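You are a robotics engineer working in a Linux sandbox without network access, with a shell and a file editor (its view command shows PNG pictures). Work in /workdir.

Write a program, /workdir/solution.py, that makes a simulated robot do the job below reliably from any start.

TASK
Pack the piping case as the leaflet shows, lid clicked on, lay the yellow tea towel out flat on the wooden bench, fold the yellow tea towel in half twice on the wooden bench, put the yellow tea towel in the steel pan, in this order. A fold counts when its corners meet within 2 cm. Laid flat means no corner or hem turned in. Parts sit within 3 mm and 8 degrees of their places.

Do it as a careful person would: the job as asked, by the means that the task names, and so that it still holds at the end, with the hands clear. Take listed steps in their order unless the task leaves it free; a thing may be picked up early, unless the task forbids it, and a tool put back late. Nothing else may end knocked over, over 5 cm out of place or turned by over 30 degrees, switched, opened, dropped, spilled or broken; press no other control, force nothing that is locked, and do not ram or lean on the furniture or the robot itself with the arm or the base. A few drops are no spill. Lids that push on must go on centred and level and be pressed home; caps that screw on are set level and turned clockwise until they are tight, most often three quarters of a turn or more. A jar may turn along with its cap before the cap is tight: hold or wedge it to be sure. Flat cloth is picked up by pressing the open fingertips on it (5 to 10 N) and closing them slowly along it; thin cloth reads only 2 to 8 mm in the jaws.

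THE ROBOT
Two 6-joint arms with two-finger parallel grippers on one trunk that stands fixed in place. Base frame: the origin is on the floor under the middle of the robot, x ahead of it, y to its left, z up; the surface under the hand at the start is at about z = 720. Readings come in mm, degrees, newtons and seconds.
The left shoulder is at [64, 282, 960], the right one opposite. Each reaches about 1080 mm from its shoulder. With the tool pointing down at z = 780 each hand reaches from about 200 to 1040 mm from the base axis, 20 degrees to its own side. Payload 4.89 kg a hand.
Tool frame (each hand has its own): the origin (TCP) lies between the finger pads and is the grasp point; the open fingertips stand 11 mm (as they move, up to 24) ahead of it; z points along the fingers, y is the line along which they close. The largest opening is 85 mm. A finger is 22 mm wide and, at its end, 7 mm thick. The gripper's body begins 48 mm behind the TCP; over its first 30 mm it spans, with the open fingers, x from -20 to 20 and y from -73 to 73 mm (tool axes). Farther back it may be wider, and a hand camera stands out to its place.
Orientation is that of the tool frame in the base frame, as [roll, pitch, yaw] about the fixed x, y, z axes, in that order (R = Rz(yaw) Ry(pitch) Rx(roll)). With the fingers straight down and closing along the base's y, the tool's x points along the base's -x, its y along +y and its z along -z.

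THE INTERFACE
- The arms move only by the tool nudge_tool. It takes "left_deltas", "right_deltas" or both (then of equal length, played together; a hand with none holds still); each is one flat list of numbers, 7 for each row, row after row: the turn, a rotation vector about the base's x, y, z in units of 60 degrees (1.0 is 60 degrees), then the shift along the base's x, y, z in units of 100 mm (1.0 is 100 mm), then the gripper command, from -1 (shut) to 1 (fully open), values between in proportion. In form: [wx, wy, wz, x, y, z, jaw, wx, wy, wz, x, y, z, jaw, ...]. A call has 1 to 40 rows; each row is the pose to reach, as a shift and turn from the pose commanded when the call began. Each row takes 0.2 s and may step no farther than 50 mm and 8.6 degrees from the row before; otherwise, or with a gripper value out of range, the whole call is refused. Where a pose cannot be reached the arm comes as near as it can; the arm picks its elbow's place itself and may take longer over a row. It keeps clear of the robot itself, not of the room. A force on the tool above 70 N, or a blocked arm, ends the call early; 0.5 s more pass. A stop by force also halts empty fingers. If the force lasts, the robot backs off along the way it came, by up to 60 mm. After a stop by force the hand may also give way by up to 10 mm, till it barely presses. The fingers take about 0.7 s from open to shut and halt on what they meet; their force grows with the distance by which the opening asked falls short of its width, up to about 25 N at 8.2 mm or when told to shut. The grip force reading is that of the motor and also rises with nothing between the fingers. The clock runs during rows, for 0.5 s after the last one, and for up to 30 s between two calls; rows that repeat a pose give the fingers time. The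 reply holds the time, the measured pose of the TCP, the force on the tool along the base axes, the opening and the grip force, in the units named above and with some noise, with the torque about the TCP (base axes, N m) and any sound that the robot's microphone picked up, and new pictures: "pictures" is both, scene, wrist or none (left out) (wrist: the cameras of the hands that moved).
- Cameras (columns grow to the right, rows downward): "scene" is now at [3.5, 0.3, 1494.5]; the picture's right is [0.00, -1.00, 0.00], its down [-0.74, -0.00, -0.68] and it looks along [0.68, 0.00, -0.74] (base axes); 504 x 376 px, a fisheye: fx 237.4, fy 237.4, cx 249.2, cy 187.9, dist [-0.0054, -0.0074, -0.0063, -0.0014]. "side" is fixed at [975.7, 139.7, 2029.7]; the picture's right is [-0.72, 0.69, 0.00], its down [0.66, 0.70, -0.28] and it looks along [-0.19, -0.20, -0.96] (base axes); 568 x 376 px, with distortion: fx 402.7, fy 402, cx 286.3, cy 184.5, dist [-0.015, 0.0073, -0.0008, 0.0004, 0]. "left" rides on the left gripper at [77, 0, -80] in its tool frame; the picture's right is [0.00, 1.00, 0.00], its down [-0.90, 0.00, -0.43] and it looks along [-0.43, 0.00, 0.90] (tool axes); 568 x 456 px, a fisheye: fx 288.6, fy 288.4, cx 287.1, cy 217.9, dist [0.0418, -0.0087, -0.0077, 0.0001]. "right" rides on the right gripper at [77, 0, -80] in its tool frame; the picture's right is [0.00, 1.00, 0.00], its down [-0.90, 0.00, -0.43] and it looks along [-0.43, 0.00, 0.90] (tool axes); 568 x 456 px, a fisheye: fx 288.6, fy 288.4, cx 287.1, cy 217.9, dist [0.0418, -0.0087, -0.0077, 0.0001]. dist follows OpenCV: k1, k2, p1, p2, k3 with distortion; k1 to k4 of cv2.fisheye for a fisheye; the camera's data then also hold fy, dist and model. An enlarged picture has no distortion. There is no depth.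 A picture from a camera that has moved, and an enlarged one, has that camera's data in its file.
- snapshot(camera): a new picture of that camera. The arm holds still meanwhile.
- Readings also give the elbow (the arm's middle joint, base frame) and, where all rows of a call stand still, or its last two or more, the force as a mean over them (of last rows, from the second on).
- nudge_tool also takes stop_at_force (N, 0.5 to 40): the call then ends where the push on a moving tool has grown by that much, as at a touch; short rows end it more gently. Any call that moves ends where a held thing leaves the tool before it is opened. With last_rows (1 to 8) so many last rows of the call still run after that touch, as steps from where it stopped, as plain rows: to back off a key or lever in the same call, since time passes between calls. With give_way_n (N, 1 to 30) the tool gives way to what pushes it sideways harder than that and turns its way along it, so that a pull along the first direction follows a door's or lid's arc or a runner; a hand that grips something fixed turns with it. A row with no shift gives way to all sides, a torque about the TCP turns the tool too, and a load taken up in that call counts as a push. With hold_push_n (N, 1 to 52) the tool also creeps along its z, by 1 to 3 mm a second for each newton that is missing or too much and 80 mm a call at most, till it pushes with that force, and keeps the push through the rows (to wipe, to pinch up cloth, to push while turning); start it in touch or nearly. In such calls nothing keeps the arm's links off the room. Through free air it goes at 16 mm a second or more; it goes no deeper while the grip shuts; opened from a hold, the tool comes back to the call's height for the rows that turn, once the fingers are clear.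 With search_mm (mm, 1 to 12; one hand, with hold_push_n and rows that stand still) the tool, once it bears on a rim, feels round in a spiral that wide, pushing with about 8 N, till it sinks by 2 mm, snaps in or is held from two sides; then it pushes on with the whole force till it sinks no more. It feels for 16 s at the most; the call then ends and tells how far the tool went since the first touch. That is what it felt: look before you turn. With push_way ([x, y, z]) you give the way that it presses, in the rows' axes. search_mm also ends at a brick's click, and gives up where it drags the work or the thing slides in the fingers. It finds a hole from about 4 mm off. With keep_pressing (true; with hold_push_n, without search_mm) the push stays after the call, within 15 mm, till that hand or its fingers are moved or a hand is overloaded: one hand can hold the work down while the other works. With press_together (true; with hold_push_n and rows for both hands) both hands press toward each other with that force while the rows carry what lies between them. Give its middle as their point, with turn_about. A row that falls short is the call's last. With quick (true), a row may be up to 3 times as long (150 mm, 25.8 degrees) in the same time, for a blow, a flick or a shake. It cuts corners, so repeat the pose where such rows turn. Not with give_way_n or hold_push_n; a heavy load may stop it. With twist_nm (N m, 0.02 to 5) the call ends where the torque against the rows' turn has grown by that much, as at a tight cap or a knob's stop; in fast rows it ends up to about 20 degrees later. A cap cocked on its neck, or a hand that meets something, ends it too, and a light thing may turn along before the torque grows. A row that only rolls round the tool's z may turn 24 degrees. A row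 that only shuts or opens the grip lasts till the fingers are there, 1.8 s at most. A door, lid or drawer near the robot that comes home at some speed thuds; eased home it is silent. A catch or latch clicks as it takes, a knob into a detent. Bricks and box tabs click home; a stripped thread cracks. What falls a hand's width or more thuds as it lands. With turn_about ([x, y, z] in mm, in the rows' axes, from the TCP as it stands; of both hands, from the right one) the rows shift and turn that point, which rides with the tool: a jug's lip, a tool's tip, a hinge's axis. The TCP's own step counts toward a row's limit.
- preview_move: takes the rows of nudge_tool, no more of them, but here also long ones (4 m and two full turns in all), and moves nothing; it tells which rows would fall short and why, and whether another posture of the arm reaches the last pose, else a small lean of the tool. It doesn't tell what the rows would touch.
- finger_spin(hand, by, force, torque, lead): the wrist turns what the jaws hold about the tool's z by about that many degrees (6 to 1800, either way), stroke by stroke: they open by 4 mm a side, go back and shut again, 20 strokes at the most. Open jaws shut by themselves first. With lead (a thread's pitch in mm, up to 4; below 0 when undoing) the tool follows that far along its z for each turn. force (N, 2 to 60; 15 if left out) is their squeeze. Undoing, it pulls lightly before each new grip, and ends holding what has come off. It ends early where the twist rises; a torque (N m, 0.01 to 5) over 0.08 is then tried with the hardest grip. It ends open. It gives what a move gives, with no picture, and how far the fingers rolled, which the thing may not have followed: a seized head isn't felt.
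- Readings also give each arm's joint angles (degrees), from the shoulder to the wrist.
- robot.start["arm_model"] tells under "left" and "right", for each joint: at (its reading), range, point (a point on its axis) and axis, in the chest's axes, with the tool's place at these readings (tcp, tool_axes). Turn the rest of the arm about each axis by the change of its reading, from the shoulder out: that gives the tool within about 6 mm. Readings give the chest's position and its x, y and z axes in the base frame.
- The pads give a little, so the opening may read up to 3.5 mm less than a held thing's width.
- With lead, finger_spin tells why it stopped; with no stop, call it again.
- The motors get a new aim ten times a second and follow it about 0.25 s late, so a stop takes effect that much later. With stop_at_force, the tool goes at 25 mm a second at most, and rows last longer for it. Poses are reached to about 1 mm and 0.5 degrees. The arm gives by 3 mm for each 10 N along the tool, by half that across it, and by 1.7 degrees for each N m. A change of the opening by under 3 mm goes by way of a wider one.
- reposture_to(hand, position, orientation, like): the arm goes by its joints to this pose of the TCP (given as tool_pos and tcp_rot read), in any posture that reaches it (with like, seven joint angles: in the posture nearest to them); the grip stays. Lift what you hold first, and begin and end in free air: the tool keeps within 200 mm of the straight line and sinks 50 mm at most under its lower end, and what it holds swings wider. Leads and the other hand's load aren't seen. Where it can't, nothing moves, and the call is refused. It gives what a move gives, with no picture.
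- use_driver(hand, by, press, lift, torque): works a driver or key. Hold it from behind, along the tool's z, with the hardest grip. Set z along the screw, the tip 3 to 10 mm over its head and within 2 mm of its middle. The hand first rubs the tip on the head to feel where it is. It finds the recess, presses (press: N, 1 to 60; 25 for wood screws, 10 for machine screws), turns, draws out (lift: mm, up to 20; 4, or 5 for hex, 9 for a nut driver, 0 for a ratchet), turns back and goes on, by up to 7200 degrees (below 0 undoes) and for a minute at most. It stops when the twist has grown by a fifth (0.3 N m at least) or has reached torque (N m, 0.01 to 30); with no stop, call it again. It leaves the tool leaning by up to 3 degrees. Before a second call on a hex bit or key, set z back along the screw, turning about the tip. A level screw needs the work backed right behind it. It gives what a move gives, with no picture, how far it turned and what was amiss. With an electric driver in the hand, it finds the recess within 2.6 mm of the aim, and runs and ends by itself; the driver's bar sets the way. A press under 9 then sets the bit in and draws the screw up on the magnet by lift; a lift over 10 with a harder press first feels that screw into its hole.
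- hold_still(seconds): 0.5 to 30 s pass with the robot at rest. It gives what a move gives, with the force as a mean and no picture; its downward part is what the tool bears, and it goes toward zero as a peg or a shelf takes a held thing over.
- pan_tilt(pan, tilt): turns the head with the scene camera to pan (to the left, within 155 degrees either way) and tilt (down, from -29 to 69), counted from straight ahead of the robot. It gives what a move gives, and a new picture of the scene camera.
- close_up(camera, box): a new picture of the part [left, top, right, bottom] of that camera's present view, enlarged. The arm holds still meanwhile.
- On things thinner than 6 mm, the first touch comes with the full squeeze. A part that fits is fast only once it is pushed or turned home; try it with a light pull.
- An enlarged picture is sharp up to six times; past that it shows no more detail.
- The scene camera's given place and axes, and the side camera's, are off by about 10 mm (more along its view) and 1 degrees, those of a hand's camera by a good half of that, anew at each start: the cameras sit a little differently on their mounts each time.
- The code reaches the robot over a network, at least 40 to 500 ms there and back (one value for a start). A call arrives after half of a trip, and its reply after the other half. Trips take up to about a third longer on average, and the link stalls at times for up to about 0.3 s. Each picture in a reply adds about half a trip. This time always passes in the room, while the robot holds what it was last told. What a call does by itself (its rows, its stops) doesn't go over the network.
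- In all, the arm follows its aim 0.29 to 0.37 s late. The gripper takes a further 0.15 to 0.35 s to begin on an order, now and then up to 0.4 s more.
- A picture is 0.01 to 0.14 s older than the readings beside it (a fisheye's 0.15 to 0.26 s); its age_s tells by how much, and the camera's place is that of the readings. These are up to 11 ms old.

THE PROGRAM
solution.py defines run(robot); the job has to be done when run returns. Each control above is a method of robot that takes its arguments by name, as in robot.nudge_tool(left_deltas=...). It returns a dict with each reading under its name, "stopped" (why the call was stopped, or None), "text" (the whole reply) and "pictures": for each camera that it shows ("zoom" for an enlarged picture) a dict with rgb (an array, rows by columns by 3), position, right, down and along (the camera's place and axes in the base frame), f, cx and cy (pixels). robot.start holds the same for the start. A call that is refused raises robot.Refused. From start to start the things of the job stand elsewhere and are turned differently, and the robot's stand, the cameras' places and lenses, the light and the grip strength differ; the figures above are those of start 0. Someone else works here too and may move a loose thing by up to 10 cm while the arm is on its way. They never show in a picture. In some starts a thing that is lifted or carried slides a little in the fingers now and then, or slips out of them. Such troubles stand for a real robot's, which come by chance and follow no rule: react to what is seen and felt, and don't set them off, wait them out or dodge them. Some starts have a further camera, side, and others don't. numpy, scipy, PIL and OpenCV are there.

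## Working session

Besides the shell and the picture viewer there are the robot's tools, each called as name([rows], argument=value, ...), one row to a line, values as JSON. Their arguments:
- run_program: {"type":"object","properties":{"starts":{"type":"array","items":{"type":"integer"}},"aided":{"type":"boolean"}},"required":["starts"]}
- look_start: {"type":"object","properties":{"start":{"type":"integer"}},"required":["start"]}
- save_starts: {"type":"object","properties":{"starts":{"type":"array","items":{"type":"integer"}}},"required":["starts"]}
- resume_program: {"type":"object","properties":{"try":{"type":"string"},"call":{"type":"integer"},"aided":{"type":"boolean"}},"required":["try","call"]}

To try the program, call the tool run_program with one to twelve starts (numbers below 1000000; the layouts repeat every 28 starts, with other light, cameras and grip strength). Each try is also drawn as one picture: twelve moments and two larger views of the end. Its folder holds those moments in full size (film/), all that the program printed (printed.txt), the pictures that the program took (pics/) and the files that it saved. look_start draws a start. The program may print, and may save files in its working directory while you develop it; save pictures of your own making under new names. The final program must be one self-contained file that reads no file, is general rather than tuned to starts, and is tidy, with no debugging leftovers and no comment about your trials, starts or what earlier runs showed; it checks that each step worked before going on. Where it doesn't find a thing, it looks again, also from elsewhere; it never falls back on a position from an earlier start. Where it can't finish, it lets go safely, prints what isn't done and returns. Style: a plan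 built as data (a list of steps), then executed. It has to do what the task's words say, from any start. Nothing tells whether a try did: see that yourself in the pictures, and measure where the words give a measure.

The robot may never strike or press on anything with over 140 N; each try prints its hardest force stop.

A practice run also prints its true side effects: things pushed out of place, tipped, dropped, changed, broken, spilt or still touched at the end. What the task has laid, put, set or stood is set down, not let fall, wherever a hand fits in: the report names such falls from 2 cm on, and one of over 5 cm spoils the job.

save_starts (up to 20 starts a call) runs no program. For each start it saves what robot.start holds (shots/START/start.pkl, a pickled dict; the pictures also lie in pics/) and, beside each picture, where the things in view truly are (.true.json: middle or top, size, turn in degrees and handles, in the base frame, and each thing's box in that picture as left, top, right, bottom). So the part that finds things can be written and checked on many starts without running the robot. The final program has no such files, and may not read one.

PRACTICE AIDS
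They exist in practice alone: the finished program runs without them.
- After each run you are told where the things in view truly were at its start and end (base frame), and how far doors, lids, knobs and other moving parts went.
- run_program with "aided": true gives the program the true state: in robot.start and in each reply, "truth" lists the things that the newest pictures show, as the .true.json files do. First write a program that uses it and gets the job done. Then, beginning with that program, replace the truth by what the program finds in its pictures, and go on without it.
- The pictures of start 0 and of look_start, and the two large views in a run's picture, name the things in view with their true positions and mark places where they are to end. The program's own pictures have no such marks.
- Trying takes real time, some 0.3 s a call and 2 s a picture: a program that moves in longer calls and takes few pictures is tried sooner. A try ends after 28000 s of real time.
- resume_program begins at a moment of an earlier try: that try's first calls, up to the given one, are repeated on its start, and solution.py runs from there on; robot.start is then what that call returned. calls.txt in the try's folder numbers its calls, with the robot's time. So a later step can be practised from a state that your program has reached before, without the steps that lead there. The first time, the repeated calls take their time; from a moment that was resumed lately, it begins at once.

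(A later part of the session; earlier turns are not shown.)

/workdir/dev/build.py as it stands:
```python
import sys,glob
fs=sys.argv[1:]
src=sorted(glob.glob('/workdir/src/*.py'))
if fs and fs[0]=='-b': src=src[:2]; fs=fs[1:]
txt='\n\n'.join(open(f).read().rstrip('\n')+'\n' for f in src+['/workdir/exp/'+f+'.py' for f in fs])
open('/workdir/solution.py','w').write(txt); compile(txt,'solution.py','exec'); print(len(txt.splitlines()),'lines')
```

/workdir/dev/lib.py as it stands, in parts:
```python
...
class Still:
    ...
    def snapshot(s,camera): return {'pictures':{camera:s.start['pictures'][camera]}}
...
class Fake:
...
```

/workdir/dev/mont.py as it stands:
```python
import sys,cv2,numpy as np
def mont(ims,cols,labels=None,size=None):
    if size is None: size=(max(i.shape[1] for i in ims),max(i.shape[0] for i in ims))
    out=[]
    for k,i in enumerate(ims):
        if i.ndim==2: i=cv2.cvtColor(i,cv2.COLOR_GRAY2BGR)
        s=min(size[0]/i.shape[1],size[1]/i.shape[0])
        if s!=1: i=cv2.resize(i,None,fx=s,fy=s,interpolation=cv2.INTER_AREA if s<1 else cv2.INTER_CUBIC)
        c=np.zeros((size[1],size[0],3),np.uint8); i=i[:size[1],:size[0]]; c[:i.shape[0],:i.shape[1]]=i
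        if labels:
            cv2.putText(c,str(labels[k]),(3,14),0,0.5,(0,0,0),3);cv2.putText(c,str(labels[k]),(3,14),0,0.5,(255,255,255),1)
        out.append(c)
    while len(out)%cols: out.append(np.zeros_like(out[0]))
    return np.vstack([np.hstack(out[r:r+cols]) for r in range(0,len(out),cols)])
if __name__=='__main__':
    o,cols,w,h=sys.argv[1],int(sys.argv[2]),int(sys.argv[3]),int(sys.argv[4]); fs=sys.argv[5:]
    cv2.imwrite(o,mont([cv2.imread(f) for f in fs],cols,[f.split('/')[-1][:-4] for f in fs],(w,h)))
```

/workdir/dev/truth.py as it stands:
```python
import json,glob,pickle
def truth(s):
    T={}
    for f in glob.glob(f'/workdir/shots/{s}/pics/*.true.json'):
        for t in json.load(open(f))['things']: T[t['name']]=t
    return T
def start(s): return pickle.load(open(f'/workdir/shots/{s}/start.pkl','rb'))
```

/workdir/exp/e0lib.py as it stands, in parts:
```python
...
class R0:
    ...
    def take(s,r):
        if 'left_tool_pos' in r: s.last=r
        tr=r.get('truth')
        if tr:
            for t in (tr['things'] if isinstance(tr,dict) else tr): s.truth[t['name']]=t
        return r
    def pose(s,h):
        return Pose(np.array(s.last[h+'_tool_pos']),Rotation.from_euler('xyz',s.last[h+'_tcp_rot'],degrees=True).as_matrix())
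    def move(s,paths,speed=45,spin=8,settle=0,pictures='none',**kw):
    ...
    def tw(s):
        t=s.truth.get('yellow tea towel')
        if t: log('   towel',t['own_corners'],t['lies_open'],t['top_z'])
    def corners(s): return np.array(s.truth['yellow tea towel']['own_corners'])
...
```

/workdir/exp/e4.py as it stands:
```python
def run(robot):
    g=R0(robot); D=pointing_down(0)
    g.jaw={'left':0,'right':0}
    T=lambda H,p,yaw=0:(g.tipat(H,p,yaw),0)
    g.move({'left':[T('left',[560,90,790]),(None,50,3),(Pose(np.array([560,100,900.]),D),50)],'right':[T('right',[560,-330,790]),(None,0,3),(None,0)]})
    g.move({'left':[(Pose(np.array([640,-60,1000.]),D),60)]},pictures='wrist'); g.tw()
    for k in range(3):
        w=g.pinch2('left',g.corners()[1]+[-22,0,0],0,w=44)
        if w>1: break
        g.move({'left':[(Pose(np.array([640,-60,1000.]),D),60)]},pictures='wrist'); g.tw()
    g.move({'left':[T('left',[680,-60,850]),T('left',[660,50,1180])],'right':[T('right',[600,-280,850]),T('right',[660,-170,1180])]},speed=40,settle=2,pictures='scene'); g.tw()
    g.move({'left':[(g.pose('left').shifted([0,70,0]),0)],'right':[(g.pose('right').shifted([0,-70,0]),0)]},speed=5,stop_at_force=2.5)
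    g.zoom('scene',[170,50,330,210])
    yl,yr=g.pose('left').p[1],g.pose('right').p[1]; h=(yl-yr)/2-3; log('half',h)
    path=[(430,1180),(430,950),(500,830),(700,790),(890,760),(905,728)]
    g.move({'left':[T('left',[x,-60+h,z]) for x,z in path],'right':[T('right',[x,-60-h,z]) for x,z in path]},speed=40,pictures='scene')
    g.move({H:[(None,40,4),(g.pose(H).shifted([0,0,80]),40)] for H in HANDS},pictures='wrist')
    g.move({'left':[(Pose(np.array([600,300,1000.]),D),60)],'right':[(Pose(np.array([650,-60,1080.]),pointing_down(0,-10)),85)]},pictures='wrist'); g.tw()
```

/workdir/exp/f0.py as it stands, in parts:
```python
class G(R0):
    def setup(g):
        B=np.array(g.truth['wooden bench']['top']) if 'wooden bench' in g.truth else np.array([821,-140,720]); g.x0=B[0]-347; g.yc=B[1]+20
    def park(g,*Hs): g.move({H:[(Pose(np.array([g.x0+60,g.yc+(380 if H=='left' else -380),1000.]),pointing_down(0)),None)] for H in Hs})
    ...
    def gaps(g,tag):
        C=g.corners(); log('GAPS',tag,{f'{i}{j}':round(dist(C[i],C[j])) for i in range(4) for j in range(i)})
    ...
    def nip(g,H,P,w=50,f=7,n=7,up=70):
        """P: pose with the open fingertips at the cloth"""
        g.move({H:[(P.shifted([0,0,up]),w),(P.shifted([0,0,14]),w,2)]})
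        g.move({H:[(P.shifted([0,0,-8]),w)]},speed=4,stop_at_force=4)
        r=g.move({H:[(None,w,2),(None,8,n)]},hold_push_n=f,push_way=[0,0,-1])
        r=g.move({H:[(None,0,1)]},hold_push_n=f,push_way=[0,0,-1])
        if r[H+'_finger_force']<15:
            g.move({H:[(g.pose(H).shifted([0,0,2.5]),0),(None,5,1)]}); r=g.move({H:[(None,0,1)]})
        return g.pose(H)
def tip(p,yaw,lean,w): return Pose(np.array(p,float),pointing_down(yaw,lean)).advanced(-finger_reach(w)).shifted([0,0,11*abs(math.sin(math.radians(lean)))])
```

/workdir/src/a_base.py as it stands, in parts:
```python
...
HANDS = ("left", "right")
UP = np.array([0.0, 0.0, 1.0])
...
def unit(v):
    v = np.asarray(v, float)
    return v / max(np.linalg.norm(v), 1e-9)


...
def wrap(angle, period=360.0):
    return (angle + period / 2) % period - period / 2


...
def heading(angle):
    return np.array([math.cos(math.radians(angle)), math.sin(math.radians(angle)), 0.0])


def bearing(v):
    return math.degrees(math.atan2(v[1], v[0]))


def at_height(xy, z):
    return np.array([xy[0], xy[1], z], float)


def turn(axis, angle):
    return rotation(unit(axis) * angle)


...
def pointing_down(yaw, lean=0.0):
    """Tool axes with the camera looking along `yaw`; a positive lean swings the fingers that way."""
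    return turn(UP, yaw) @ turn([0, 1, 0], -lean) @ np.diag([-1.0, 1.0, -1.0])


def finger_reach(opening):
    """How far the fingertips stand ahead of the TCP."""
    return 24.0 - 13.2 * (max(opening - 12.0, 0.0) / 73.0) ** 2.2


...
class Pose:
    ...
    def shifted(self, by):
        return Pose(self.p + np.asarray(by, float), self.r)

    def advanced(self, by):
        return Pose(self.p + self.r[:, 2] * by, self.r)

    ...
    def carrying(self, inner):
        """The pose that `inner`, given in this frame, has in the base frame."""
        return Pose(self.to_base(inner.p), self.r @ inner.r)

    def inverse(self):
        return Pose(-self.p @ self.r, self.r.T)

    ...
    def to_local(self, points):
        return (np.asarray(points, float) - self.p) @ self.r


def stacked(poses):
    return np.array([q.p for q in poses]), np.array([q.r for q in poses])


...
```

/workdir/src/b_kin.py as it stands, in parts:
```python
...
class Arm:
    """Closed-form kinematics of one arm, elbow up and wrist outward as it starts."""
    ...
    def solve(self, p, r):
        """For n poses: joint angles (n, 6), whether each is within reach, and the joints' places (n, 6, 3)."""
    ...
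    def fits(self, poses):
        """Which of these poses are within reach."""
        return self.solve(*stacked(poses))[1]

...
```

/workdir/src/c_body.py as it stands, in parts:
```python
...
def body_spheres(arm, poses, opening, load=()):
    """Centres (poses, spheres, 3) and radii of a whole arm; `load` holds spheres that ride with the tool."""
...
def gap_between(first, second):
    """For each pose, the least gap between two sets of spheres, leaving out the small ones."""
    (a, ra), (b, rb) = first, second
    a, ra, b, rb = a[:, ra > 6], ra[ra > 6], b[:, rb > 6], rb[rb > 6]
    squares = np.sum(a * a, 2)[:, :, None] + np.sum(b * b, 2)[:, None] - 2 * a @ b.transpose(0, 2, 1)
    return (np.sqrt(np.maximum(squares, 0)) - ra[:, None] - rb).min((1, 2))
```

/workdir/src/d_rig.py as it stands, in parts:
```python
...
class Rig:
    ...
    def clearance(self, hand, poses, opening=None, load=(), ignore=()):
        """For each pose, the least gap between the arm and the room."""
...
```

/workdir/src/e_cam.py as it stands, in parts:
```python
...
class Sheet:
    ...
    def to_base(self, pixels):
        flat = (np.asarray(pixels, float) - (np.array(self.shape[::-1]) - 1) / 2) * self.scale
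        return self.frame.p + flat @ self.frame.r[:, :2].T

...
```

View /workdir/view/a.png

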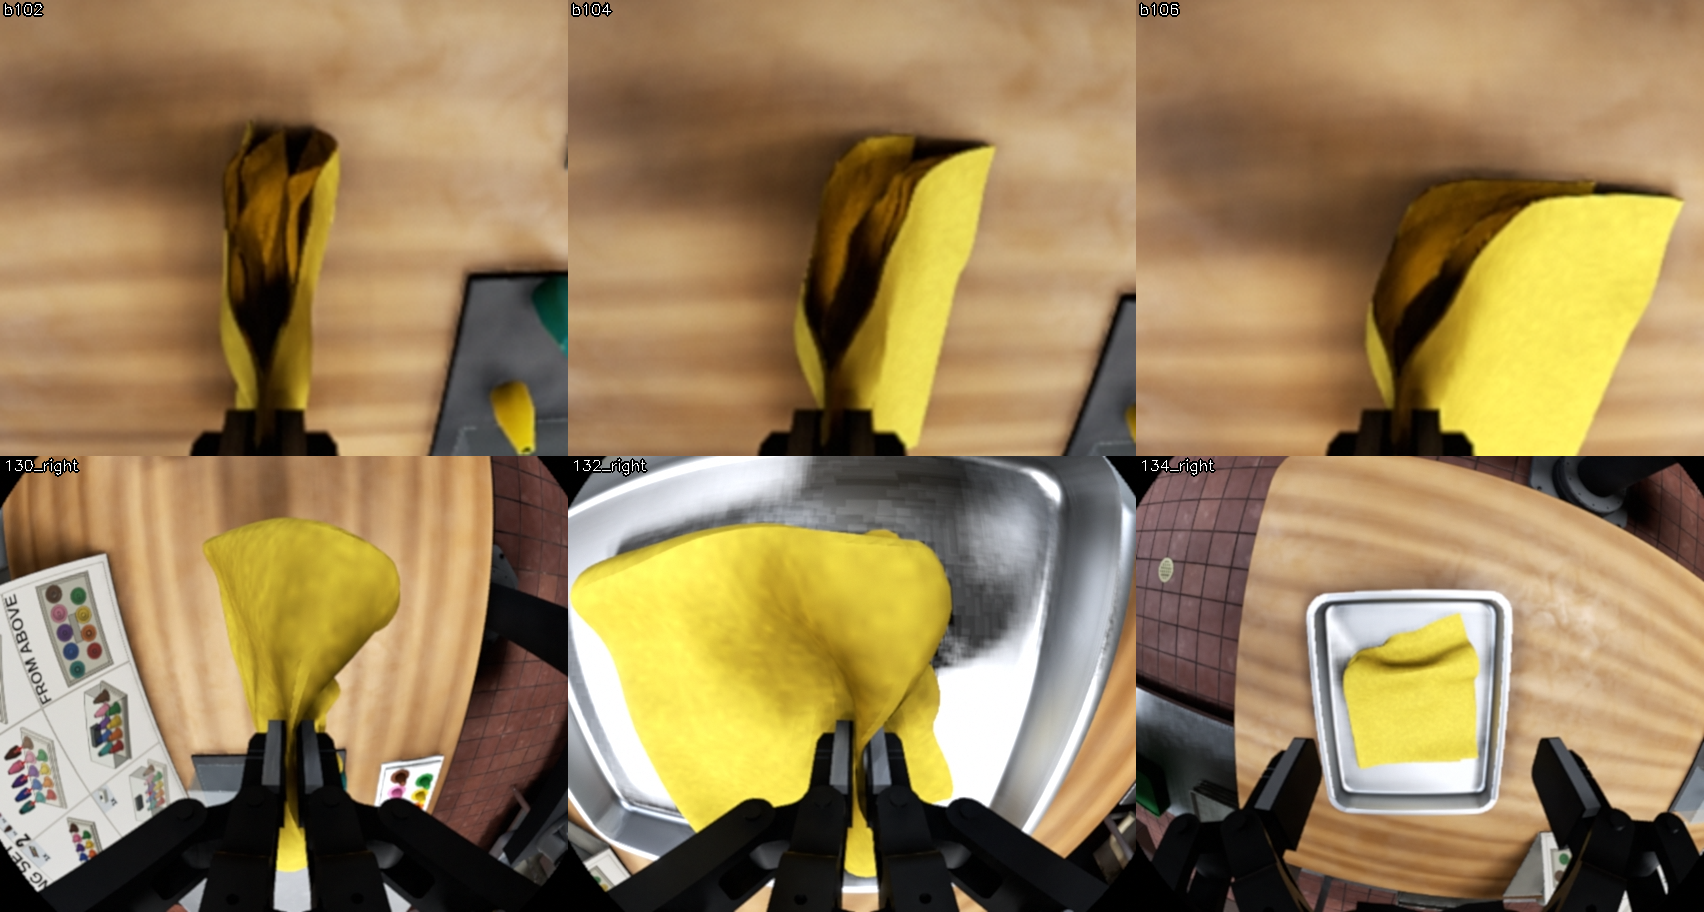

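```bash
cd /workdir
python - <<'EOF'
s=open('/workdir/exp/f0.py').read()
s=s.replace("""        if r[H+'_finger_force']<15:
            g.move({H:[(g.pose(H).shifted([0,0,2.5]),0),(None,5,1)]}); r=g.move({H:[(None,0,1)]})
""","""        for k in range(3):
            if r[H+'_finger_force']>17: break
            g.move({H:[(g.pose(H).shifted([0,0,1.5]),3.5)]}); r=g.move({H:[(g.pose(H).shifted([0,0,.3]),0)]},settle=0)
""")
open('/workdir/exp/f0.py','w').write(s)
EOF
cat > exp/f6.py <<'EOF'
def run(robot):
    g=G(robot); g.setup(); g.take(robot.snapshot(camera='scene'))
    C=g.corners(); L=C[np.argsort(-C[:,1])]; ml,mr=L[:2].mean(0),L[2:].mean(0); e=unit((ml-mr)*[1,1,0]); f=np.cross(e,UP); m=at_height((ml+mr)/2,722)
    y=bearing(f); x0=473
    P={'right':g.nip('right',tip(m+f*178,y,-10,50),50)}
    g.move({'left':[(tip(m+f*0+e*150+UP*150,y,20,44),44),(tip(m+f*10+UP*80,y,20,44),44)]})
    P['left']=g.nip('left',tip(m+f*22,y,20,44),44)
    F=Pose(m+f*100,turn(UP,y)); I={H:F.inverse().carrying(P[H]) for H in HANDS}
    def path(pts,**kw): return g.move({H:[(Pose(np.array([x,yy,722.+z]),turn(UP,a)).carrying(I[H]),0) for x,yy,z,a in pts] for H in HANDS},**kw)
    c=F.p
    path([(c[0],c[1],60,y),(c[0],c[1],160,y),(c[0]-60,c[1],165,-30),(c[0]-130,c[1],165,-60),(x0-40,c[1],160,-90)],speed=20,spin=6)
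    path([(x0-40,c[1],18,-90)],speed=20,settle=2,pictures='both'); g.tw()
    path([(x0+80,c[1],14,-90)],speed=15,pictures='wrist'); g.tw()
    path([(x0+175,c[1],12,-90)],speed=15,pictures='wrist'); g.tw()
    g.move({H:[(None,36,1),(g.pose(H).shifted([15,0,80]),36)] for H in HANDS},speed=20)
    g.move({H:[(g.pose(H).shifted([0,120*s,80]),40)] for H,s in (('left',1),('right',-1))})
    g.park('left'); g.move({'right':[(Pose(np.array([x0+60,c[1],980]),pointing_down(0,-12)),85)]},pictures='wrist',settle=1); g.tw(); g.gaps('fold2')
    S=at_height(g.corners().mean(0),727); b=heading(-45); H='right'
    g.move({H:[(tip(S+b*47+UP*100,45,0,60),60)]})
    Q=g.nip(H,tip(S+b*47,45,0,60),60,f=8,n=8)
    g.move({H:[(None,0)]},pictures='wrist'); g.tw()
    g.move({H:[(Q.shifted(b*x+UP*z),0) for x,z in [(0,30),(40,110),(80,180),(90,245)]]},speed=20,settle=2,pictures='both'); g.tw()
    pan=np.array([787,-484,724.]); a=heading(14); l=heading(104); R=pointing_down(-31); d=unit(200*a+150*l); E=pan+a*100+l*75-47*unit(a+l)
    def pp(x,z): return Pose(E+d*x+UP*(z+24),R)
    g.move({H:[(pp(-205,245),0),(pp(-205,195),0)]},speed=20,settle=3,pictures='both'); g.tw()
    g.move({H:[(pp(x,z),0) for x,z in [(-185,170),(-140,135),(-60,60),(-20,25),(-5,12)]]},speed=18,pictures='both'); g.tw()
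    g.move({H:[(None,40,1),(g.pose(H).shifted(d*5+UP*80),40)]},speed=20)
    g.move({H:[(Pose(pan+[-70,0,260],pointing_down(14,-12)),85)]},settle=1,pictures='wrist'); g.tw(); g.gaps('pan')
EOF
python dev/build.py -b e0lib f0 f6; python - <<'EOF'
exec(open('/workdir/dev/lib.py').read())
def tip(p,yaw,lean,w): return Pose(np.array(p,float),pointing_down(yaw,lean)).advanced(-finger_reach(w))
st=start(13); A={H:Arm(H,st) for H in HANDS}
for a,x in ((-4,670),(-30,610),(-60,540),(-90,433),(-90,650)):
    f=heading(a); m=np.array([x,-120,740.])
    L,R=tip(m-f*78,a,20,4),tip(m+f*78,a,-10,4)
    print(a,A['left'].fits([L]),A['right'].fits([R]),gap_between(body_spheres(A['left'],[L],4),body_spheres(A['right'],[R],4)).round())
EOF
```

```text
359 lines
-4 [ True] [ True] [74.]
-30 [ True] [ True] [74.]
-60 [ True] [ True] [74.]
-90 [ True] [ True] [74.]
-90 [ True] [ True] [74.]
```

resume_program(try="015_start13", call=60, aided=true)

```text
start 13: the program ran to its end; ended at 326 s after 33 calls; force stops 0; side effects: none; picture: runs/020_start13/film.png
truly, at the start (base frame, mm): piping case middle [552.0, 223.0, 736.0], turned -90.0 degrees; red piping tip middle [757.0, 361.0, 741.0], turned 2.0 degrees; orange piping tip middle [826.0, 347.0, 741.0], turned -91.0 degrees; yellow piping tip middle [762.0, 127.0, 749.0], turned -27.0 degrees; green piping tip middle [697.0, -25.0, 741.0], turned 30.0 degrees; teal piping tip middle [679.0, 133.0, 749.0], turned 14.0 degrees; blue piping tip middle [736.0, 350.0, 730.0], turned 66.0 degrees; purple piping tip middle [693.0, 369.0, 741.0], turned 104.0 degrees; pink piping tip middle [827.0, 39.0, 741.0], turned 30.0 degrees; brown piping tip middle [694.0, 210.0, 749.0], turned -112.0 degrees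; case lid middle [848.0, 195.0, 769.0], turned -90.0 degrees; yellow tea towel middle [781.0, -98.0, 744.0], its own corners [[773.0, -57.0, 722.0], [696.0, -143.0, 722.0], [718.0, -148.0, 773.0], [906.0, -3.0, 721.0]], 25% lying open; wooden bench top [820.0, -140.0, 720.0], turned 90.0 degrees; towel pan top [787.0, -484.0, 724.0], turned -76.0 degrees; black pastry board middle [788.0, 195.0, 724.0], turned -90.0 degrees
truly, at the end (base frame, mm): piping case middle [552.0, 223.0, 736.0], turned -90.0 degrees; red piping tip middle [757.0, 361.0, 741.0], turned 2.0 degrees; orange piping tip middle [826.0, 347.0, 741.0], turned -91.0 degrees; yellow piping tip middle [762.0, 127.0, 749.0], turned -27.0 degrees; green piping tip middle [531.0, 420.0, 741.0], turned 34.0 degrees; teal piping tip middle [679.0, 133.0, 749.0], turned 14.0 degrees; blue piping tip middle [736.0, 350.0, 730.0], turned 66.0 degrees; purple piping tip middle [693.0, 369.0, 741.0], turned 104.0 degrees; pink piping tip middle [579.0, 420.0, 741.0], turned 32.0 degrees; brown piping tip middle [694.0, 210.0, 749.0], turned -112.0 degrees; case lid middle [848.0, 198.0, 769.0], turned -90.0 degrees; yellow tea towel middle [733.0, -443.0, 741.0], its own corners [[744.0, -296.0, 721.0], [767.0, -522.0, 725.0], [848.0, -370.0, 725.0], [596.0, -362.0, 722.0]], 33% lying open; wooden bench top [820.0, -140.0, 720.0], turned 90.0 degrees; towel pan top [787.0, -484.0, 724.0], turned -76.0 degrees; steel pan middle [787.0, -484.0, 740.0], turned -76.0 degrees; black pastry board middle [788.0, 195.0, 724.0], turned -90.0 degrees
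```

```bash
cd /workdir; cat runs/020_start13/log.txt | cut -c1-150 | tail -n +3; ls runs/020_start13/pics | tail -40 | grep png | tr '\n' ' '
```

```text
[233.5 +4.3 real 10.5] r [751.9, -129.9, 747.5] F[-0.01, 0.12, 7.46] w8.4 g2.6  []
[235.6 +2.1 real 5.0] r [752.0, -129.7, 747.4] F[-2.8, 1.1, 8.7] w4.1 g19.1  []
[239.1 +3.5 real 10.1] l [572.4, -116.7, 827.4] F[-0.3, -0.6, -0.3] w44.1 g0.0  []
[240.6 +1.5 real 3.6] l [585.8, -119.2, 758.5] F[0.3, -0.4, -0.3] w44.1 g0.1  []
[242.6 +2.0 real 5.5] l [587.2, -117.2, 746.7] F[-0.4, -1.4, 1.0] w44.1 g0.1 stopped in row 6 (left hand): the force on the tool changed by as much []
[246.9 +4.3 real 11.8] l [587.8, -117.8, 748.5] F[-0.39, -1.06, 7.03] w8.0 g1.7  []
[248.4 +1.5 real 3.6] l [588.0, -117.6, 748.7] F[0.2, 0.4, 5.9] w4.2 g21.6  []
[254.7 +6.3 real 25.1] l [433.4, -39.7, 905.7] F[-0.3, -0.4, -0.5] w4.1 g20.8 r [433.1, -205.8, 905.1] F[0.2, 0.5, 0.3] w4.0 g18.3  []
[257.4 +2.7 real 15.0] l [434.5, -38.9, 766.5] F[0.47, -0.33, -0.48] w4.1 g21.4 r [431.8, -202.9, 765.1] F[0.57, 0.25, -0.32] w4.0 g18.5  []
   towel [[446.0, -31.0, 600.0], [446.0, -30.0, 603.0], [426.0, -25.0, 604.0], [429.0, -31.0, 600.0]] 0.07 760.0
[260.6 +3.2 real 16.0] l [550.7, -40.6, 763.1] F[0.0, -1.1, 0.6] w4.4 g21.0 r [552.2, -204.0, 761.8] F[-1.2, -0.4, 0.8] w4.0 g18.3  []
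   towel [[464.0, -29.0, 681.0], [466.0, -30.0, 681.0], [444.0, -24.0, 681.0], [452.0, -30.0, 676.0]] 0.2 757.0
[263.2 +2.6 real 10.3] l [649.5, -38.6, 761.8] F[-0.5, 0.2, 2.4] w4.4 g21.3 r [645.6, -202.5, 762.4] F[-0.4, 0.6, 0.2] w4.0 g17.9  []
   towel [[522.0, -26.0, 722.0], [528.0, -28.0, 721.0], [514.0, -21.0, 724.0], [512.0, -26.0, 724.0]] 0.24 755.0
[266.3 +3.1 real 6.0] l [665.6, -39.9, 839.6] F[-0.4, 0.2, 0.4] w36.7 g0.0 r [661.6, -205.9, 841.0] F[0.1, -0.7, -0.1] w36.0 g0.0  []
[268.5 +2.2 real 1.2] l [666.5, 79.6, 920.8] F[0.3, 0.1, -0.7] w40.5 g0.1 r [662.0, -327.1, 922.2] F[0.1, 0.0, 1.2] w39.9 g0.1  []
[271.8 +3.3 real 1.7] l [531.0, 261.1, 1000.3] F[-0.4, -0.1, -0.5] w40.5 g0.1  []
[275.3 +3.5 real 3.5] r [535.0, -121.8, 978.6] F[1.0, 0.3, 0.8] w85.2 g0.0  []
   towel [[522.0, -26.0, 722.0], [528.0, -28.0, 721.0], [514.0, -21.0, 724.0], [512.0, -26.0, 724.0]] 0.26 741.0
GAPS fold2 {'10': 6, '20': 10, '21': 16, '30': 10, '31': 16, '32': 5}
[277.6 +2.3 real 1.3] r [549.8, -59.0, 845.7] F[0.1, 0.1, 0.3] w59.6 g0.0  []
[279.1 +1.5 real 0.9] r [551.8, -59.1, 760.1] F[0.8, 0.5, 0.1] w59.6 g0.0  []
[281.2 +2.1 real 3.3] r [552.0, -57.1, 743.4] F[-0.4, -0.9, 2.8] w60.1 g0.4 stopped in row 6 (right hand): the force on the tool changed by as muc []
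[286.1 +4.9 real 15.9] r [551.8, -56.8, 748.6] F[-0.78, 0.52, 8.97] w7.9 g2.8  []
[292.0 +5.9 real 18.5] r [552.1, -57.2, 748.7] F[-1.3, 0.8, 6.6] w7.9 g2.6  []
[293.6 +1.6 real 5.6] r [552.2, -57.0, 748.9] F[-0.8, -0.8, 5.2] w3.5 g9.3  []
[299.5 +5.9 real 15.6] r [552.2, -57.0, 748.9] F[-0.5, 0.3, 5.8] w3.5 g8.8  []
[301.2 +1.7 real 4.1] r [552.1, -57.9, 749.4] F[-0.3, -0.1, 1.9] w4.2 g1.1  []
[302.7 +1.5 real 3.8] r [552.2, -57.9, 749.2] F[-0.5, -0.4, 3.1] w2.3 g25.0  []
[303.8 +1.1 real 4.4] r [552.2, -57.9, 749.2] F[0.33, 0.03, 2.71] w2.3 g24.8  []
   towel [[537.0, -41.0, 722.0], [542.0, -42.0, 721.0], [535.0, -39.0, 724.0], [528.0, -39.0, 723.0]] 0.23 755.0
[308.4 +4.6 real 17.0] r [616.8, -120.2, 993.7] F[0.17, -0.21, -0.13] w2.3 g25.3  []
   towel [[606.0, -7.0, 721.0], [647.0, -16.0, 737.0], [597.0, -112.0, 952.0], [526.0, -93.0, 722.0]] 0.14 978.0
[315.7 +7.3 real 24.5] r [711.4, -588.2, 942.4] F[0.08, 0.3, -0.1] w1.7 g25.1  []
   towel [[747.0, -297.0, 721.0], [747.0, -544.0, 725.0], [710.0, -572.0, 896.0], [603.0, -343.0, 723.0]] 0.24 931.0
[320.5 +4.8 real 15.8] r [837.5, -430.6, 761.9] F[-0.4, -1.1, 1.1] w1.7 g24.8  []
   towel [[744.0, -296.0, 721.0], [767.0, -522.0, 725.0], [824.0, -412.0, 725.0], [596.0, -362.0, 722.0]] 0.31 785.0
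[323.5 +3.0 real 5.6] r [840.9, -425.0, 841.5] F[0.5, 0.2, 0.5] w40.4 g0.1  []
[325.8 +2.3 real 2.4] r [717.1, -485.0, 983.7] F[0.0, 0.5, 0.2] w84.9 g0.1  []
   towel [[744.0, -296.0, 721.0], [767.0, -522.0, 725.0], [848.0, -370.0, 725.0], [596.0, -362.0, 722.0]] 0.33 785.0
GAPS pan {'10': 227, '20': 128, '21': 172, '30': 162, '31': 234, '32': 252}
088_scene.png 101_left.png 101_right.png 101_scene.png 102_left.png 102_right.png 103_left.png 103_right.png 108_right.png 119_right.png 120_right.png 120_scene.png 121_right.png 121_scene.png 122_right.png 122_scene.png 124_right.png 
```

```bash
cd /workdir
P=runs/020_start13/pics; python dev/mont.py view/a.png 3 568 456 $P/102_left.png $P/108_right.png $P/119_right.png; tail -36 runs/020_start13/calls.txt | tr '\n' ';'
```

```text
58 216.9 s nudge_tool;59 220.2 s nudge_tool;60 223.1 s nudge_tool;61 223.4 s snapshot;62 227.3 s nudge_tool;63 229.2 s nudge_tool;64 233.5 s nudge_tool;65 235.6 s nudge_tool;66 239.1 s nudge_tool;67 240.6 s nudge_tool;68 242.6 s nudge_tool;69 246.9 s nudge_tool;70 248.4 s nudge_tool;71 254.7 s nudge_tool;72 257.4 s nudge_tool;73 260.6 s nudge_tool;74 263.2 s nudge_tool;75 266.3 s nudge_tool;76 268.5 s nudge_tool;77 271.8 s nudge_tool;78 275.3 s nudge_tool;79 277.6 s nudge_tool;80 279.1 s nudge_tool;81 281.2 s nudge_tool;82 286.1 s nudge_tool;83 292.0 s nudge_tool;84 293.6 s nudge_tool;85 299.5 s nudge_tool;86 301.2 s nudge_tool;87 302.7 s nudge_tool;88 303.8 s nudge_tool;89 308.4 s nudge_tool;90 315.7 s nudge_tool;91 320.5 s nudge_tool;92 323.5 s nudge_tool;93 325.8 s nudge_tool;
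```

View /workdir/view/a.png

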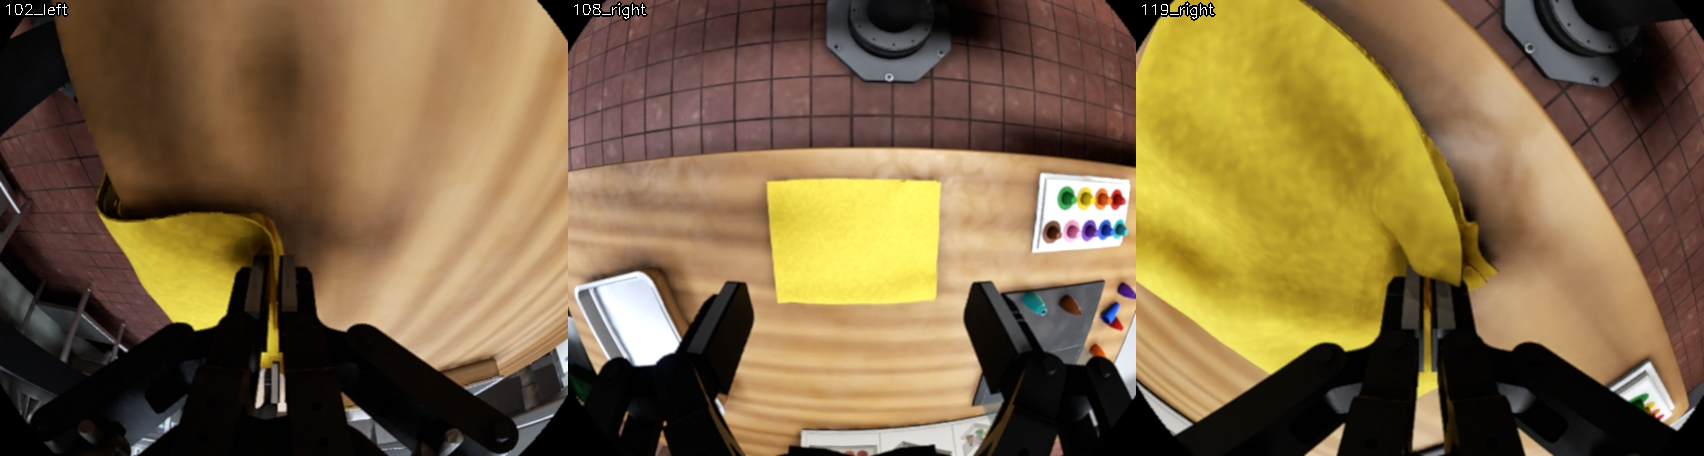

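```bash
cd /workdir && cat dev/room.py | head -60; cat dev/lay.py | head -30; python - <<'EOF'
exec(open('/workdir/dev/lib.py').read())
for n in range(28):
    t=truth(n); B=t['wooden bench']; yaw=wrap(B['yaw']-90,180); F=Pose(np.array(B['top'],float),turn(UP,yaw)); F=Pose(F.to_base([-347,0,0]),F.r)
    def L(k):
        if k not in t: return None
        d=t[k]; p=F.to_local(d.get('top',d.get('centre'))); return (int(p[0]),int(p[1]),int(wrap(d.get('yaw',0)-yaw-90,180)))
    print(n,'edge',F.p[:2].round(),round(yaw),'case',L('piping case'),'board',L('black pastry board'),'pan',L('towel pan'),'towel',L('yellow tea towel')[:2],'leaf',L('piping case leaflet'))
EOF
```

```text
import sys; sys.path.insert(0,'dev')
from truth import *; from mont import *
exec(open('src/a_base.py').read());exec(open('src/b_kin.py').read())
def rect(c,size,yaw):
    a,b=heading(yaw)[:2],heading(yaw+90)[:2]
    return np.array([np.array(c[:2])+a*size[0]/2*i+b*size[1]/2*j for i,j in((1,1),(-1,1),(-1,-1),(1,-1))])
S=4;ims=[]
px=lambda P:np.stack([(1100-np.array(P)[...,1])/S,(1350-np.array(P)[...,0])/S],-1)
for s in range(28):
    T=truth(s); B=T['wooden bench']; yaw=B['yaw']-90; f=heading(yaw); l=heading(yaw+90); c=np.array(B['top'])
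    m=np.zeros((340,580),np.uint8); im=np.zeros((340,580,3),np.uint8)
    def poly(P,v,col): cv2.fillPoly(m,[np.int32(px(P)*16)],v,shift=4); cv2.fillPoly(im,[np.int32(px(P)*16)],col,shift=4)
    poly(rect(c,B['size'],B['yaw']),1,(90,150,200))
    t=T.get('black pastry board',{'centre':c-33*f+335*l,'yaw':yaw-90}); poly(rect(t['centre'],[220,240],t['yaw']),0,(50,50,50))
    t=T['piping case']; poly(rect(t['centre'],t['size'],t['yaw']),0,(255,255,255))
    t=T.get('towel pan')
    if t: poly(rect(t['top'],[275,215],t['yaw']+90),0,(200,200,200))
    poly(rect(c+207*f+70*l,[193,480],yaw),0,(180,220,220))
    d=cv2.distanceTransform(m,cv2.DIST_L2,5)*S
    out=[]
    for name,(a,b) in (('wide',(300,400)),('deep',(400,300))):
        best=None
        for dy in range(-25,26,5):
            k=np.zeros((141,141),np.uint8); P=rect([0,0],[a+16,b+16],yaw+dy); cv2.fillPoly(k,[np.int32((70-P[:,::-1]/S)*16)],1,shift=4)
            ok=cv2.erode(m,k,borderValue=0); ys,xs=np.nonzero(ok)
            if not len(ys): continue
            C=np.stack([1350-ys*S,1100-xs*S],1); Q=rect([0,0],[a-20,b-50],yaw+dy)
            r=np.maximum(np.linalg.norm(C[:,None]+Q[:2]-[60,420],axis=2).max(1),np.linalg.norm(C[:,None]+Q[2:]-[60,-420],axis=2).max(1))
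            i=r.argmin()
            if best is None or r[i]<best[0]: best=(int(r[i]),dy,C[i])
        out.append((name,best and best[:2]))
        if best: cv2.polylines(im,[np.int32(px(rect(best[2],[a,b],yaw+best[1])))],True,(0,255,255) if name=='wide' else (0,0,255))
    for y in(420,-420): cv2.circle(im,tuple(np.int32(px([60,y]))),926//S,(0,255,0))
    print(s,out,'' if t else 'nopan'); ims.append(im)
cv2.imwrite('view/a.png',mont(ims,5,list(range(28)),(380,223)))
import json,glob,pickle
for s in range(28):
    T={}
    for f in glob.glob(f'shots/{s}/pics/*.true.json'):
        for t in json.load(open(f))['things']: T[t['name']]=t
    d=pickle.load(open(f'shots/{s}/start.pkl','rb'))
    print('==',s,list(d['pictures']),d['left_tool_pos'],d['right_tool_pos'],d['chest position'],d['head pan, tilt'])
    o=[]
    for n,t in T.items():
        if 'piping tip' in n: o.append(f"{n.split()[0]}{[int(x) for x in t['centre']]}"+('L' if t['tilt']>10 else ''))
        elif 'towel'==n[-5:]: print('  ',n,t['centre'],t['lies_open'],t['top_z'])
        elif n!='towel pan': print('  ',n,t.get('centre',t.get('top')),t.get('size'),t.get('yaw'))
    print('  ',' '.join(o))
0 edge [474. -90.] 0 case (114, 335, 0) board (314, 335, 0) pan (194, -312, 10) towel (275, 31) leaf None
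1 edge [574. -40.] 0 case (114, 335, 0) board (311, 340, -1) pan (289, -385, 4) towel (215, 5) leaf None
2 edge [ 474. -390.] 0 case (84, 273, 3) board (314, 335, 0) pan (233, -325, 15) towel (298, -11) leaf None
3 edge [524. -40.] 0 case (100, 430, 4) board (314, 335, 0) pan (164, -282, 5) towel (253, -54) leaf None
4 edge [ 524. -190.] 0 case (122, 276, 0) board None pan (285, -326, -17) towel (203, -25) leaf None
5 edge [524. -40.] 0 case (113, 390, 5) board (314, 335, 0) pan (330, -329, 4) towel (187, 42) leaf None
6 edge [374. -90.] 0 case (85, 379, -4) board (314, 335, 0) pan (328, -353, 22) towel (277, -10) leaf None
7 edge [ 540. -223.] 45 case (114, 334, 0) board (313, 334, 0) pan (259, -304, -28) towel (216, -3) leaf (552, 106, 0)
8 edge [573. -90.] 0 case (102, 344, 5) board (315, 335, 0) pan (267, -270, 1) towel (205, -50) leaf None
9 edge [273. 210.] 0 case (90, 346, -3) board (315, 335, 0) pan (221, -337, 29) towel (269, 12) leaf None
10 edge [524. -90.] 0 case (100, 332, -1) board (314, 335, 0) pan (286, -318, -10) towel (187, -23) leaf None
11 edge [ 424. -140.] 0 case (89, 328, -7) board (314, 335, 0) pan (330, -349, 23) towel (312, 32) leaf None
12 edge [524. -40.] 0 case (87, 427, 16) board None pan (223, -282, 18) towel (296, -18) leaf None
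13 edge [ 473. -140.] 0 case (79, 363, 0) board (315, 335, 0) pan (314, -344, 14) towel (308, 42) leaf None
14 edge [524. -40.] 0 case (66, 397, 2) board (314, 335, 0) pan (203, -318, 32) towel (211, -5) leaf None
15 edge [474.  10.] 0 case (114, 335, 0) board (314, 335, 0) pan (277, -339, -4) towel (271, 53) leaf None
16 edge [573. -40.] 0 case (115, 335, 0) board (315, 335, 0) pan (301, -354, -25) towel (199, 20) leaf None
17 edge [374. -90.] 0 case (114, 335, 0) board (314, 335, 0) pan (184, -287, 2) towel (280, -13) leaf None
18 edge [524. -90.] 0 case (115, 335, -3) board (314, 335, 0) pan (361, -281, 20) towel (233, -73) leaf None
19 edge [474. -90.] 0 case (114, 335, 0) board (314, 335, 0) pan (207, -380, -17) towel (220, -15) leaf None
20 edge [523. 160.] 0 case (113, 266, -1) board (315, 335, 0) pan (281, -369, -22) towel (299, -44) leaf None
21 edge [505. 236.] 45 case (71, 336, 7) board None pan (361, -315, 22) towel (172, 9) leaf None
22 edge [ 274. -590.] 0 case (114, 335, 0) board (314, 335, 0) pan (175, -332, 12) towel (275, -40) leaf None
23 edge [573. -90.] 0 case (90, 337, -2) board (315, 335, 0) pan (302, -362, -14) towel (244, -55) leaf None
24 edge [524. -40.] 0 case (114, 327, 2) board (314, 335, 0) pan (236, -354, 20) towel (207, -40) leaf None
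25 edge [374. 110.] 0 case (101, 343, 9) board (314, 335, 0) pan (239, -339, 25) towel (276, 22) leaf None
26 edge [ 274. -490.] 0 case (109, 452, 1) board (314, 335, 0) pan (201, -328, -3) towel (283, -36) leaf (564, 57, -1)
27 edge [ 274. -390.] 0 case (114, 335, 0) board (315, 350, 0) pan (286, -387, 9) towel (225, -15) leaf (567, 133, 2)
```

```bash
cd /workdir && cat > exp/f7.py <<'EOF'
def jawpose(p,yaw,inc,w,cam=1,lower=True):
    z=math.sin(math.radians(inc))*heading(yaw)-math.cos(math.radians(inc))*UP; n=math.cos(math.radians(inc))*heading(yaw)+math.sin(math.radians(inc))*UP
    y=n*cam; return Pose(np.array(p,float)-z*finger_reach(w)+n*w/2*lower,np.column_stack([np.cross(y,z),y,z]))
def run(robot):
    g=G(robot); g.setup(); g.take(robot.snapshot(camera='scene'))
    C=g.corners(); L=C[np.argsort(-C[:,1])]; ml,mr=L[:2].mean(0),L[2:].mean(0); e=unit((ml-mr)*[1,1,0]); f=np.cross(e,UP); m=at_height((ml+mr)/2,722)+e*5
    y=bearing(f); x0=473
    P={'left':g.nip('left',tip(m+f*178,y,-10,50),50)}
    g.move({'right':[(tip(m+f*0-e*150+UP*150,y,20,44),44),(tip(m+f*10+UP*80,y,20,44),44)]})
    P['right']=g.nip('right',tip(m+f*22,y,20,44),44)
    F=Pose(m+f*100,turn(UP,y)); I={H:F.inverse().carrying(P[H]) for H in HANDS}
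    def path(pts,**kw): return g.move({H:[(Pose(np.array([x,yy,722.+z]),turn(UP,a)).carrying(I[H]),0) for x,yy,z,a in pts] for H in HANDS},**kw)
    c=F.p
    path([(c[0],c[1],60,y),(c[0],c[1],160,y),(c[0]-60,c[1],165,30),(c[0]-130,c[1],165,60),(x0-40,c[1],160,90)],speed=25,spin=7)
    path([(x0-40,c[1],18,90),(x0+80,c[1],14,90),(x0+150,c[1],12,90)],speed=18)
    g.move({H:[(None,36,1),(g.pose(H).shifted([15,0,80]),36)] for H in HANDS},speed=20)
    g.move({H:[(g.pose(H).shifted([0,120*s,80]),40)] for H,s in (('left',1),('right',-1))})
    g.park('left'); V=Pose(np.array([x0+40,c[1],980]),pointing_down(0,-12)); g.move({'right':[(V,85)]},pictures='wrist',settle=1); g.tw(); g.gaps('fold2')
    H='right'; S=g.corners().mean(0); Q=tip([S[0]+75,S[1]+90,728],0,0,70)
    g.move({H:[(Q.shifted([0,0,60]),70),(Q.shifted([0,0,12]),70,2)]}); g.move({H:[(Q.shifted([0,0,-10]),70)]},speed=3,stop_at_force=1.5)
    g.move({H:[(None,70,2),(g.pose(H).shifted([x0-38-S[0],0,0]),70)]},speed=14,hold_push_n=2.5,push_way=[0,0,-1])
    g.move({H:[(g.pose(H).shifted([0,0,40]),70),(V.shifted([-60,0,0]),85)]},pictures='wrist',settle=1); g.tw(); g.gaps('slid')
    S=g.corners().mean(0); T=np.array([x0-13,S[1]+27,720.]); yaw=45; inc=72; cam=1
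    J=lambda dz,w,back=0,i=inc: jawpose(T+UP*dz-heading(yaw)*back,yaw,i,w,cam)
    g.move({H:[(Pose(T+[-90,-90,200],J(0,85,0,0).r),85),(J(60,85,90,40),85),(J(-50,85,70),85),(J(-50,85),85,4)]},pictures='both'); g.tw()
    g.move({H:[(J(-50+49*k/6,85-75*k/6),85-75*k/6) for k in range(1,7)]})
    r=g.move({H:[(J(0,4),0)]},pictures='wrist'); g.tw()
    for k in range(3):
        if r[H+'_finger_force']>15: break
        g.move({H:[(g.pose(H).shifted([0,0,1.5]),3.5)]}); r=g.move({H:[(g.pose(H).shifted([0,0,.3]),0)]},settle=0)
    g.move({H:[(J(z,4,-x,i),0) for x,z,i in [(5,30,65),(40,110,35),(100,190,10),(130,275,0)]]},speed=22,settle=2,pictures='both'); g.tw()
    pan=np.array([787,-484,724.]); a=heading(14); l=heading(104); d=unit(200*a-150*l); E=pan-a*100+l*75
    def pp(x,z,i): return jawpose(E+d*x+UP*z,yaw-76,i,4,cam)
    g.move({H:[(pp(255,275,0),0),(pp(262,232,5),0)]},speed=22,settle=3,pictures='both'); g.tw()
    g.move({H:[(pp(x,z,i),0) for x,z,i in [(245,205,10),(200,165,20),(110,80,30),(60,35,30),(42,18,30)]]},speed=18,pictures='both'); g.tw()
    g.move({H:[(None,26,1),(g.pose(H).advanced(-20).shifted(-d*10),26),(g.pose(H).advanced(-70),26)]},speed=15)
    g.move({H:[(Pose(pan+[-70,0,260],pointing_down(14,-12)),85)]},settle=1,pictures='wrist'); g.tw(); g.gaps('pan')
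EOF
python dev/build.py -b e0lib f0 f7; python - <<'EOF'
exec(open('/workdir/dev/lib.py').read())
exec(open('/workdir/exp/f7.py').read())
st=start(13); A=Arm('right',st); T=np.array([460,-190,720.])
for cam in (1,-1):
    J=lambda dz,w,back=0,i=72: jawpose(T+UP*dz-heading(45)*back,45,i,w,cam)
    ps=[Pose(T+[-90,-90,200],J(0,85,0,0).r),J(60,85,90,40),J(-50,85,70),J(-50,85),J(0,4),J(275,4,-130,0)]
    pan=np.array([787,-484,724.]); a=heading(14); l=heading(104); d=unit(200*a-150*l); E=pan-a*100+l*75
    ps+=[jawpose(E+d*x+UP*z,45-76,i,4,cam) for x,z,i in [(255,275,0),(262,232,5),(42,18,30)]]
    print(cam,A.fits(ps)); print(A.solve(*stacked(ps))[0].round())
EOF
```

```text
368 lines
1 [ True False False False False  True  True  True  True]
[[  1. -17. 138. 122.  90.  46.]
 [-15.  23. 163. 209.  56.  37.]
 [-39. 102. 151. 272.  19.  20.]
 [-16.  86. 138. 279.  33.  60.]
 [-23.  88. 143. 281.  28.  53.]
 [ 20.  13.  93. 107.  90.  65.]
 [-17.  59.  19.  78.  90. 104.]
 [-16.  53.  38.  95.  91. 105.]
 [-11.  40. 116. 184. 100. 108.]]
-1 [ True False False False False  True  True  True  True]
[[   1.  -17.  138.  122.   90. -134.]
 [ -15.   23.  163.  209.   56. -143.]
 [ -39.  102.  151.  272.   19. -160.]
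 [ -16.   86.  138.  279.   33. -120.]
 [ -23.   88.  143.  281.   28. -127.]
 [  20.   13.   93.  107.   90. -115.]
 [ -17.   59.   19.   78.   90.  -76.]
 [ -16.   53.   38.   95.   91.  -75.]
 [ -11.   40.  116.  184.  100.  -72.]]
```

```bash
cd /workdir && cat > dev/t_clamp.py <<'EOF'
exec(open('/workdir/dev/lib.py').read())
exec(open('/workdir/exp/f7.py').read())
for n in [0,1,2,4,6,7,9,11,13,20,21,22,25,26,27]:
    t=truth(n); B=t['wooden bench']; by=wrap(B['yaw']-90,180); F=Pose(np.array(B['top'],float),turn(UP,by)); F=Pose(F.to_base([-347,0,0]),F.r)
    rig=Rig(Fake(n)); rig.floor=0; rig.things['bench']=Box(Pose(F.to_base([347,0,-30]),F.r),np.array([694,1200,60.])); A=rig.arms['right']; print(n,F.p[:2].round())
    for v in (-100,100):
      o=[]
      for inc in (50,60,70):
        s=''
        for yaw in range(-90,91,15):
            T=F.to_base([-16,v,0]); ok=False
            for cam in (1,-1):
                ps=[jawpose(T+UP*dz-heading(yaw+by)*b,yaw+by,inc,w,cam) for dz,w,b in((-50,85,40),(-50,85,0),(0,4,0))]
                ok|=bool(A.fits(ps).all() and rig.clearance('right',ps[:2],85).min()>0 and rig.clearance('right',ps[2:],4).min()>0)
            s+='#' if ok else '.'
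        o.append(s)
      print('    ',v,*o)
EOF
python dev/t_clamp.py
```

```text
0 [474. -90.]
     -100 .########..#. .#####...###. ..#.##....#..
     100 .#....######. .......#####. .......##.#..
1 [574. -40.]
     -100 .###########. .###########. ....###..##..
     100 .###########. .##..#######. ......#####..
2 [ 474. -390.]
     -100 .###.....###. .##......###. ..#......##..
     100 .#####.....#. .####......#. ...##........
4 [ 524. -190.]
     -100 .###########. .#####..####. ...##....##..
     100 .###########. .###########. ..#.###...#..
6 [374. -90.]
     -100 .#####....... .##..#....... .............
     100 ........####. ........#.##. .............
7 [ 540. -223.]
     -100 .###########. .###########. ..#..######..
     100 .###########. .###...#####. ..#....####..
9 [273. 210.]
     -100 ...........#. ............. .............
     100 ............. ............. .............
11 [ 424. -140.]
     -100 .#####....... .#####....... ..#.#........
     100 .#....######. .......##.##. .............
13 [ 473. -140.]
     -100 .######....#. .#####.....#. ....#........
     100 .###########. .#....######. ......##..#..
20 [523. 160.]
     -100 .#....######. .......#####. .......####..
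     100 .........###. .........##.. .........##..
21 [505. 236.]
     -100 ...#########. ....########. ....#######..
     100 ........####. .......#####. .......####..
22 [ 274. -590.]
     -100 .......#####. .......#####. .......####..
     100 ............. ...........#. ..........#..
25 [374. 110.]
     -100 ........####. ........#.##. .............
     100 ...........#. ..........#.. .............
26 [ 274. -490.]
     -100 ..........##. .........###. ........###..
     100 ............. ............. .............
27 [ 274. -390.]
     -100 ............. ...........#. ..........#..
     100 .#........... .#........... .............
```

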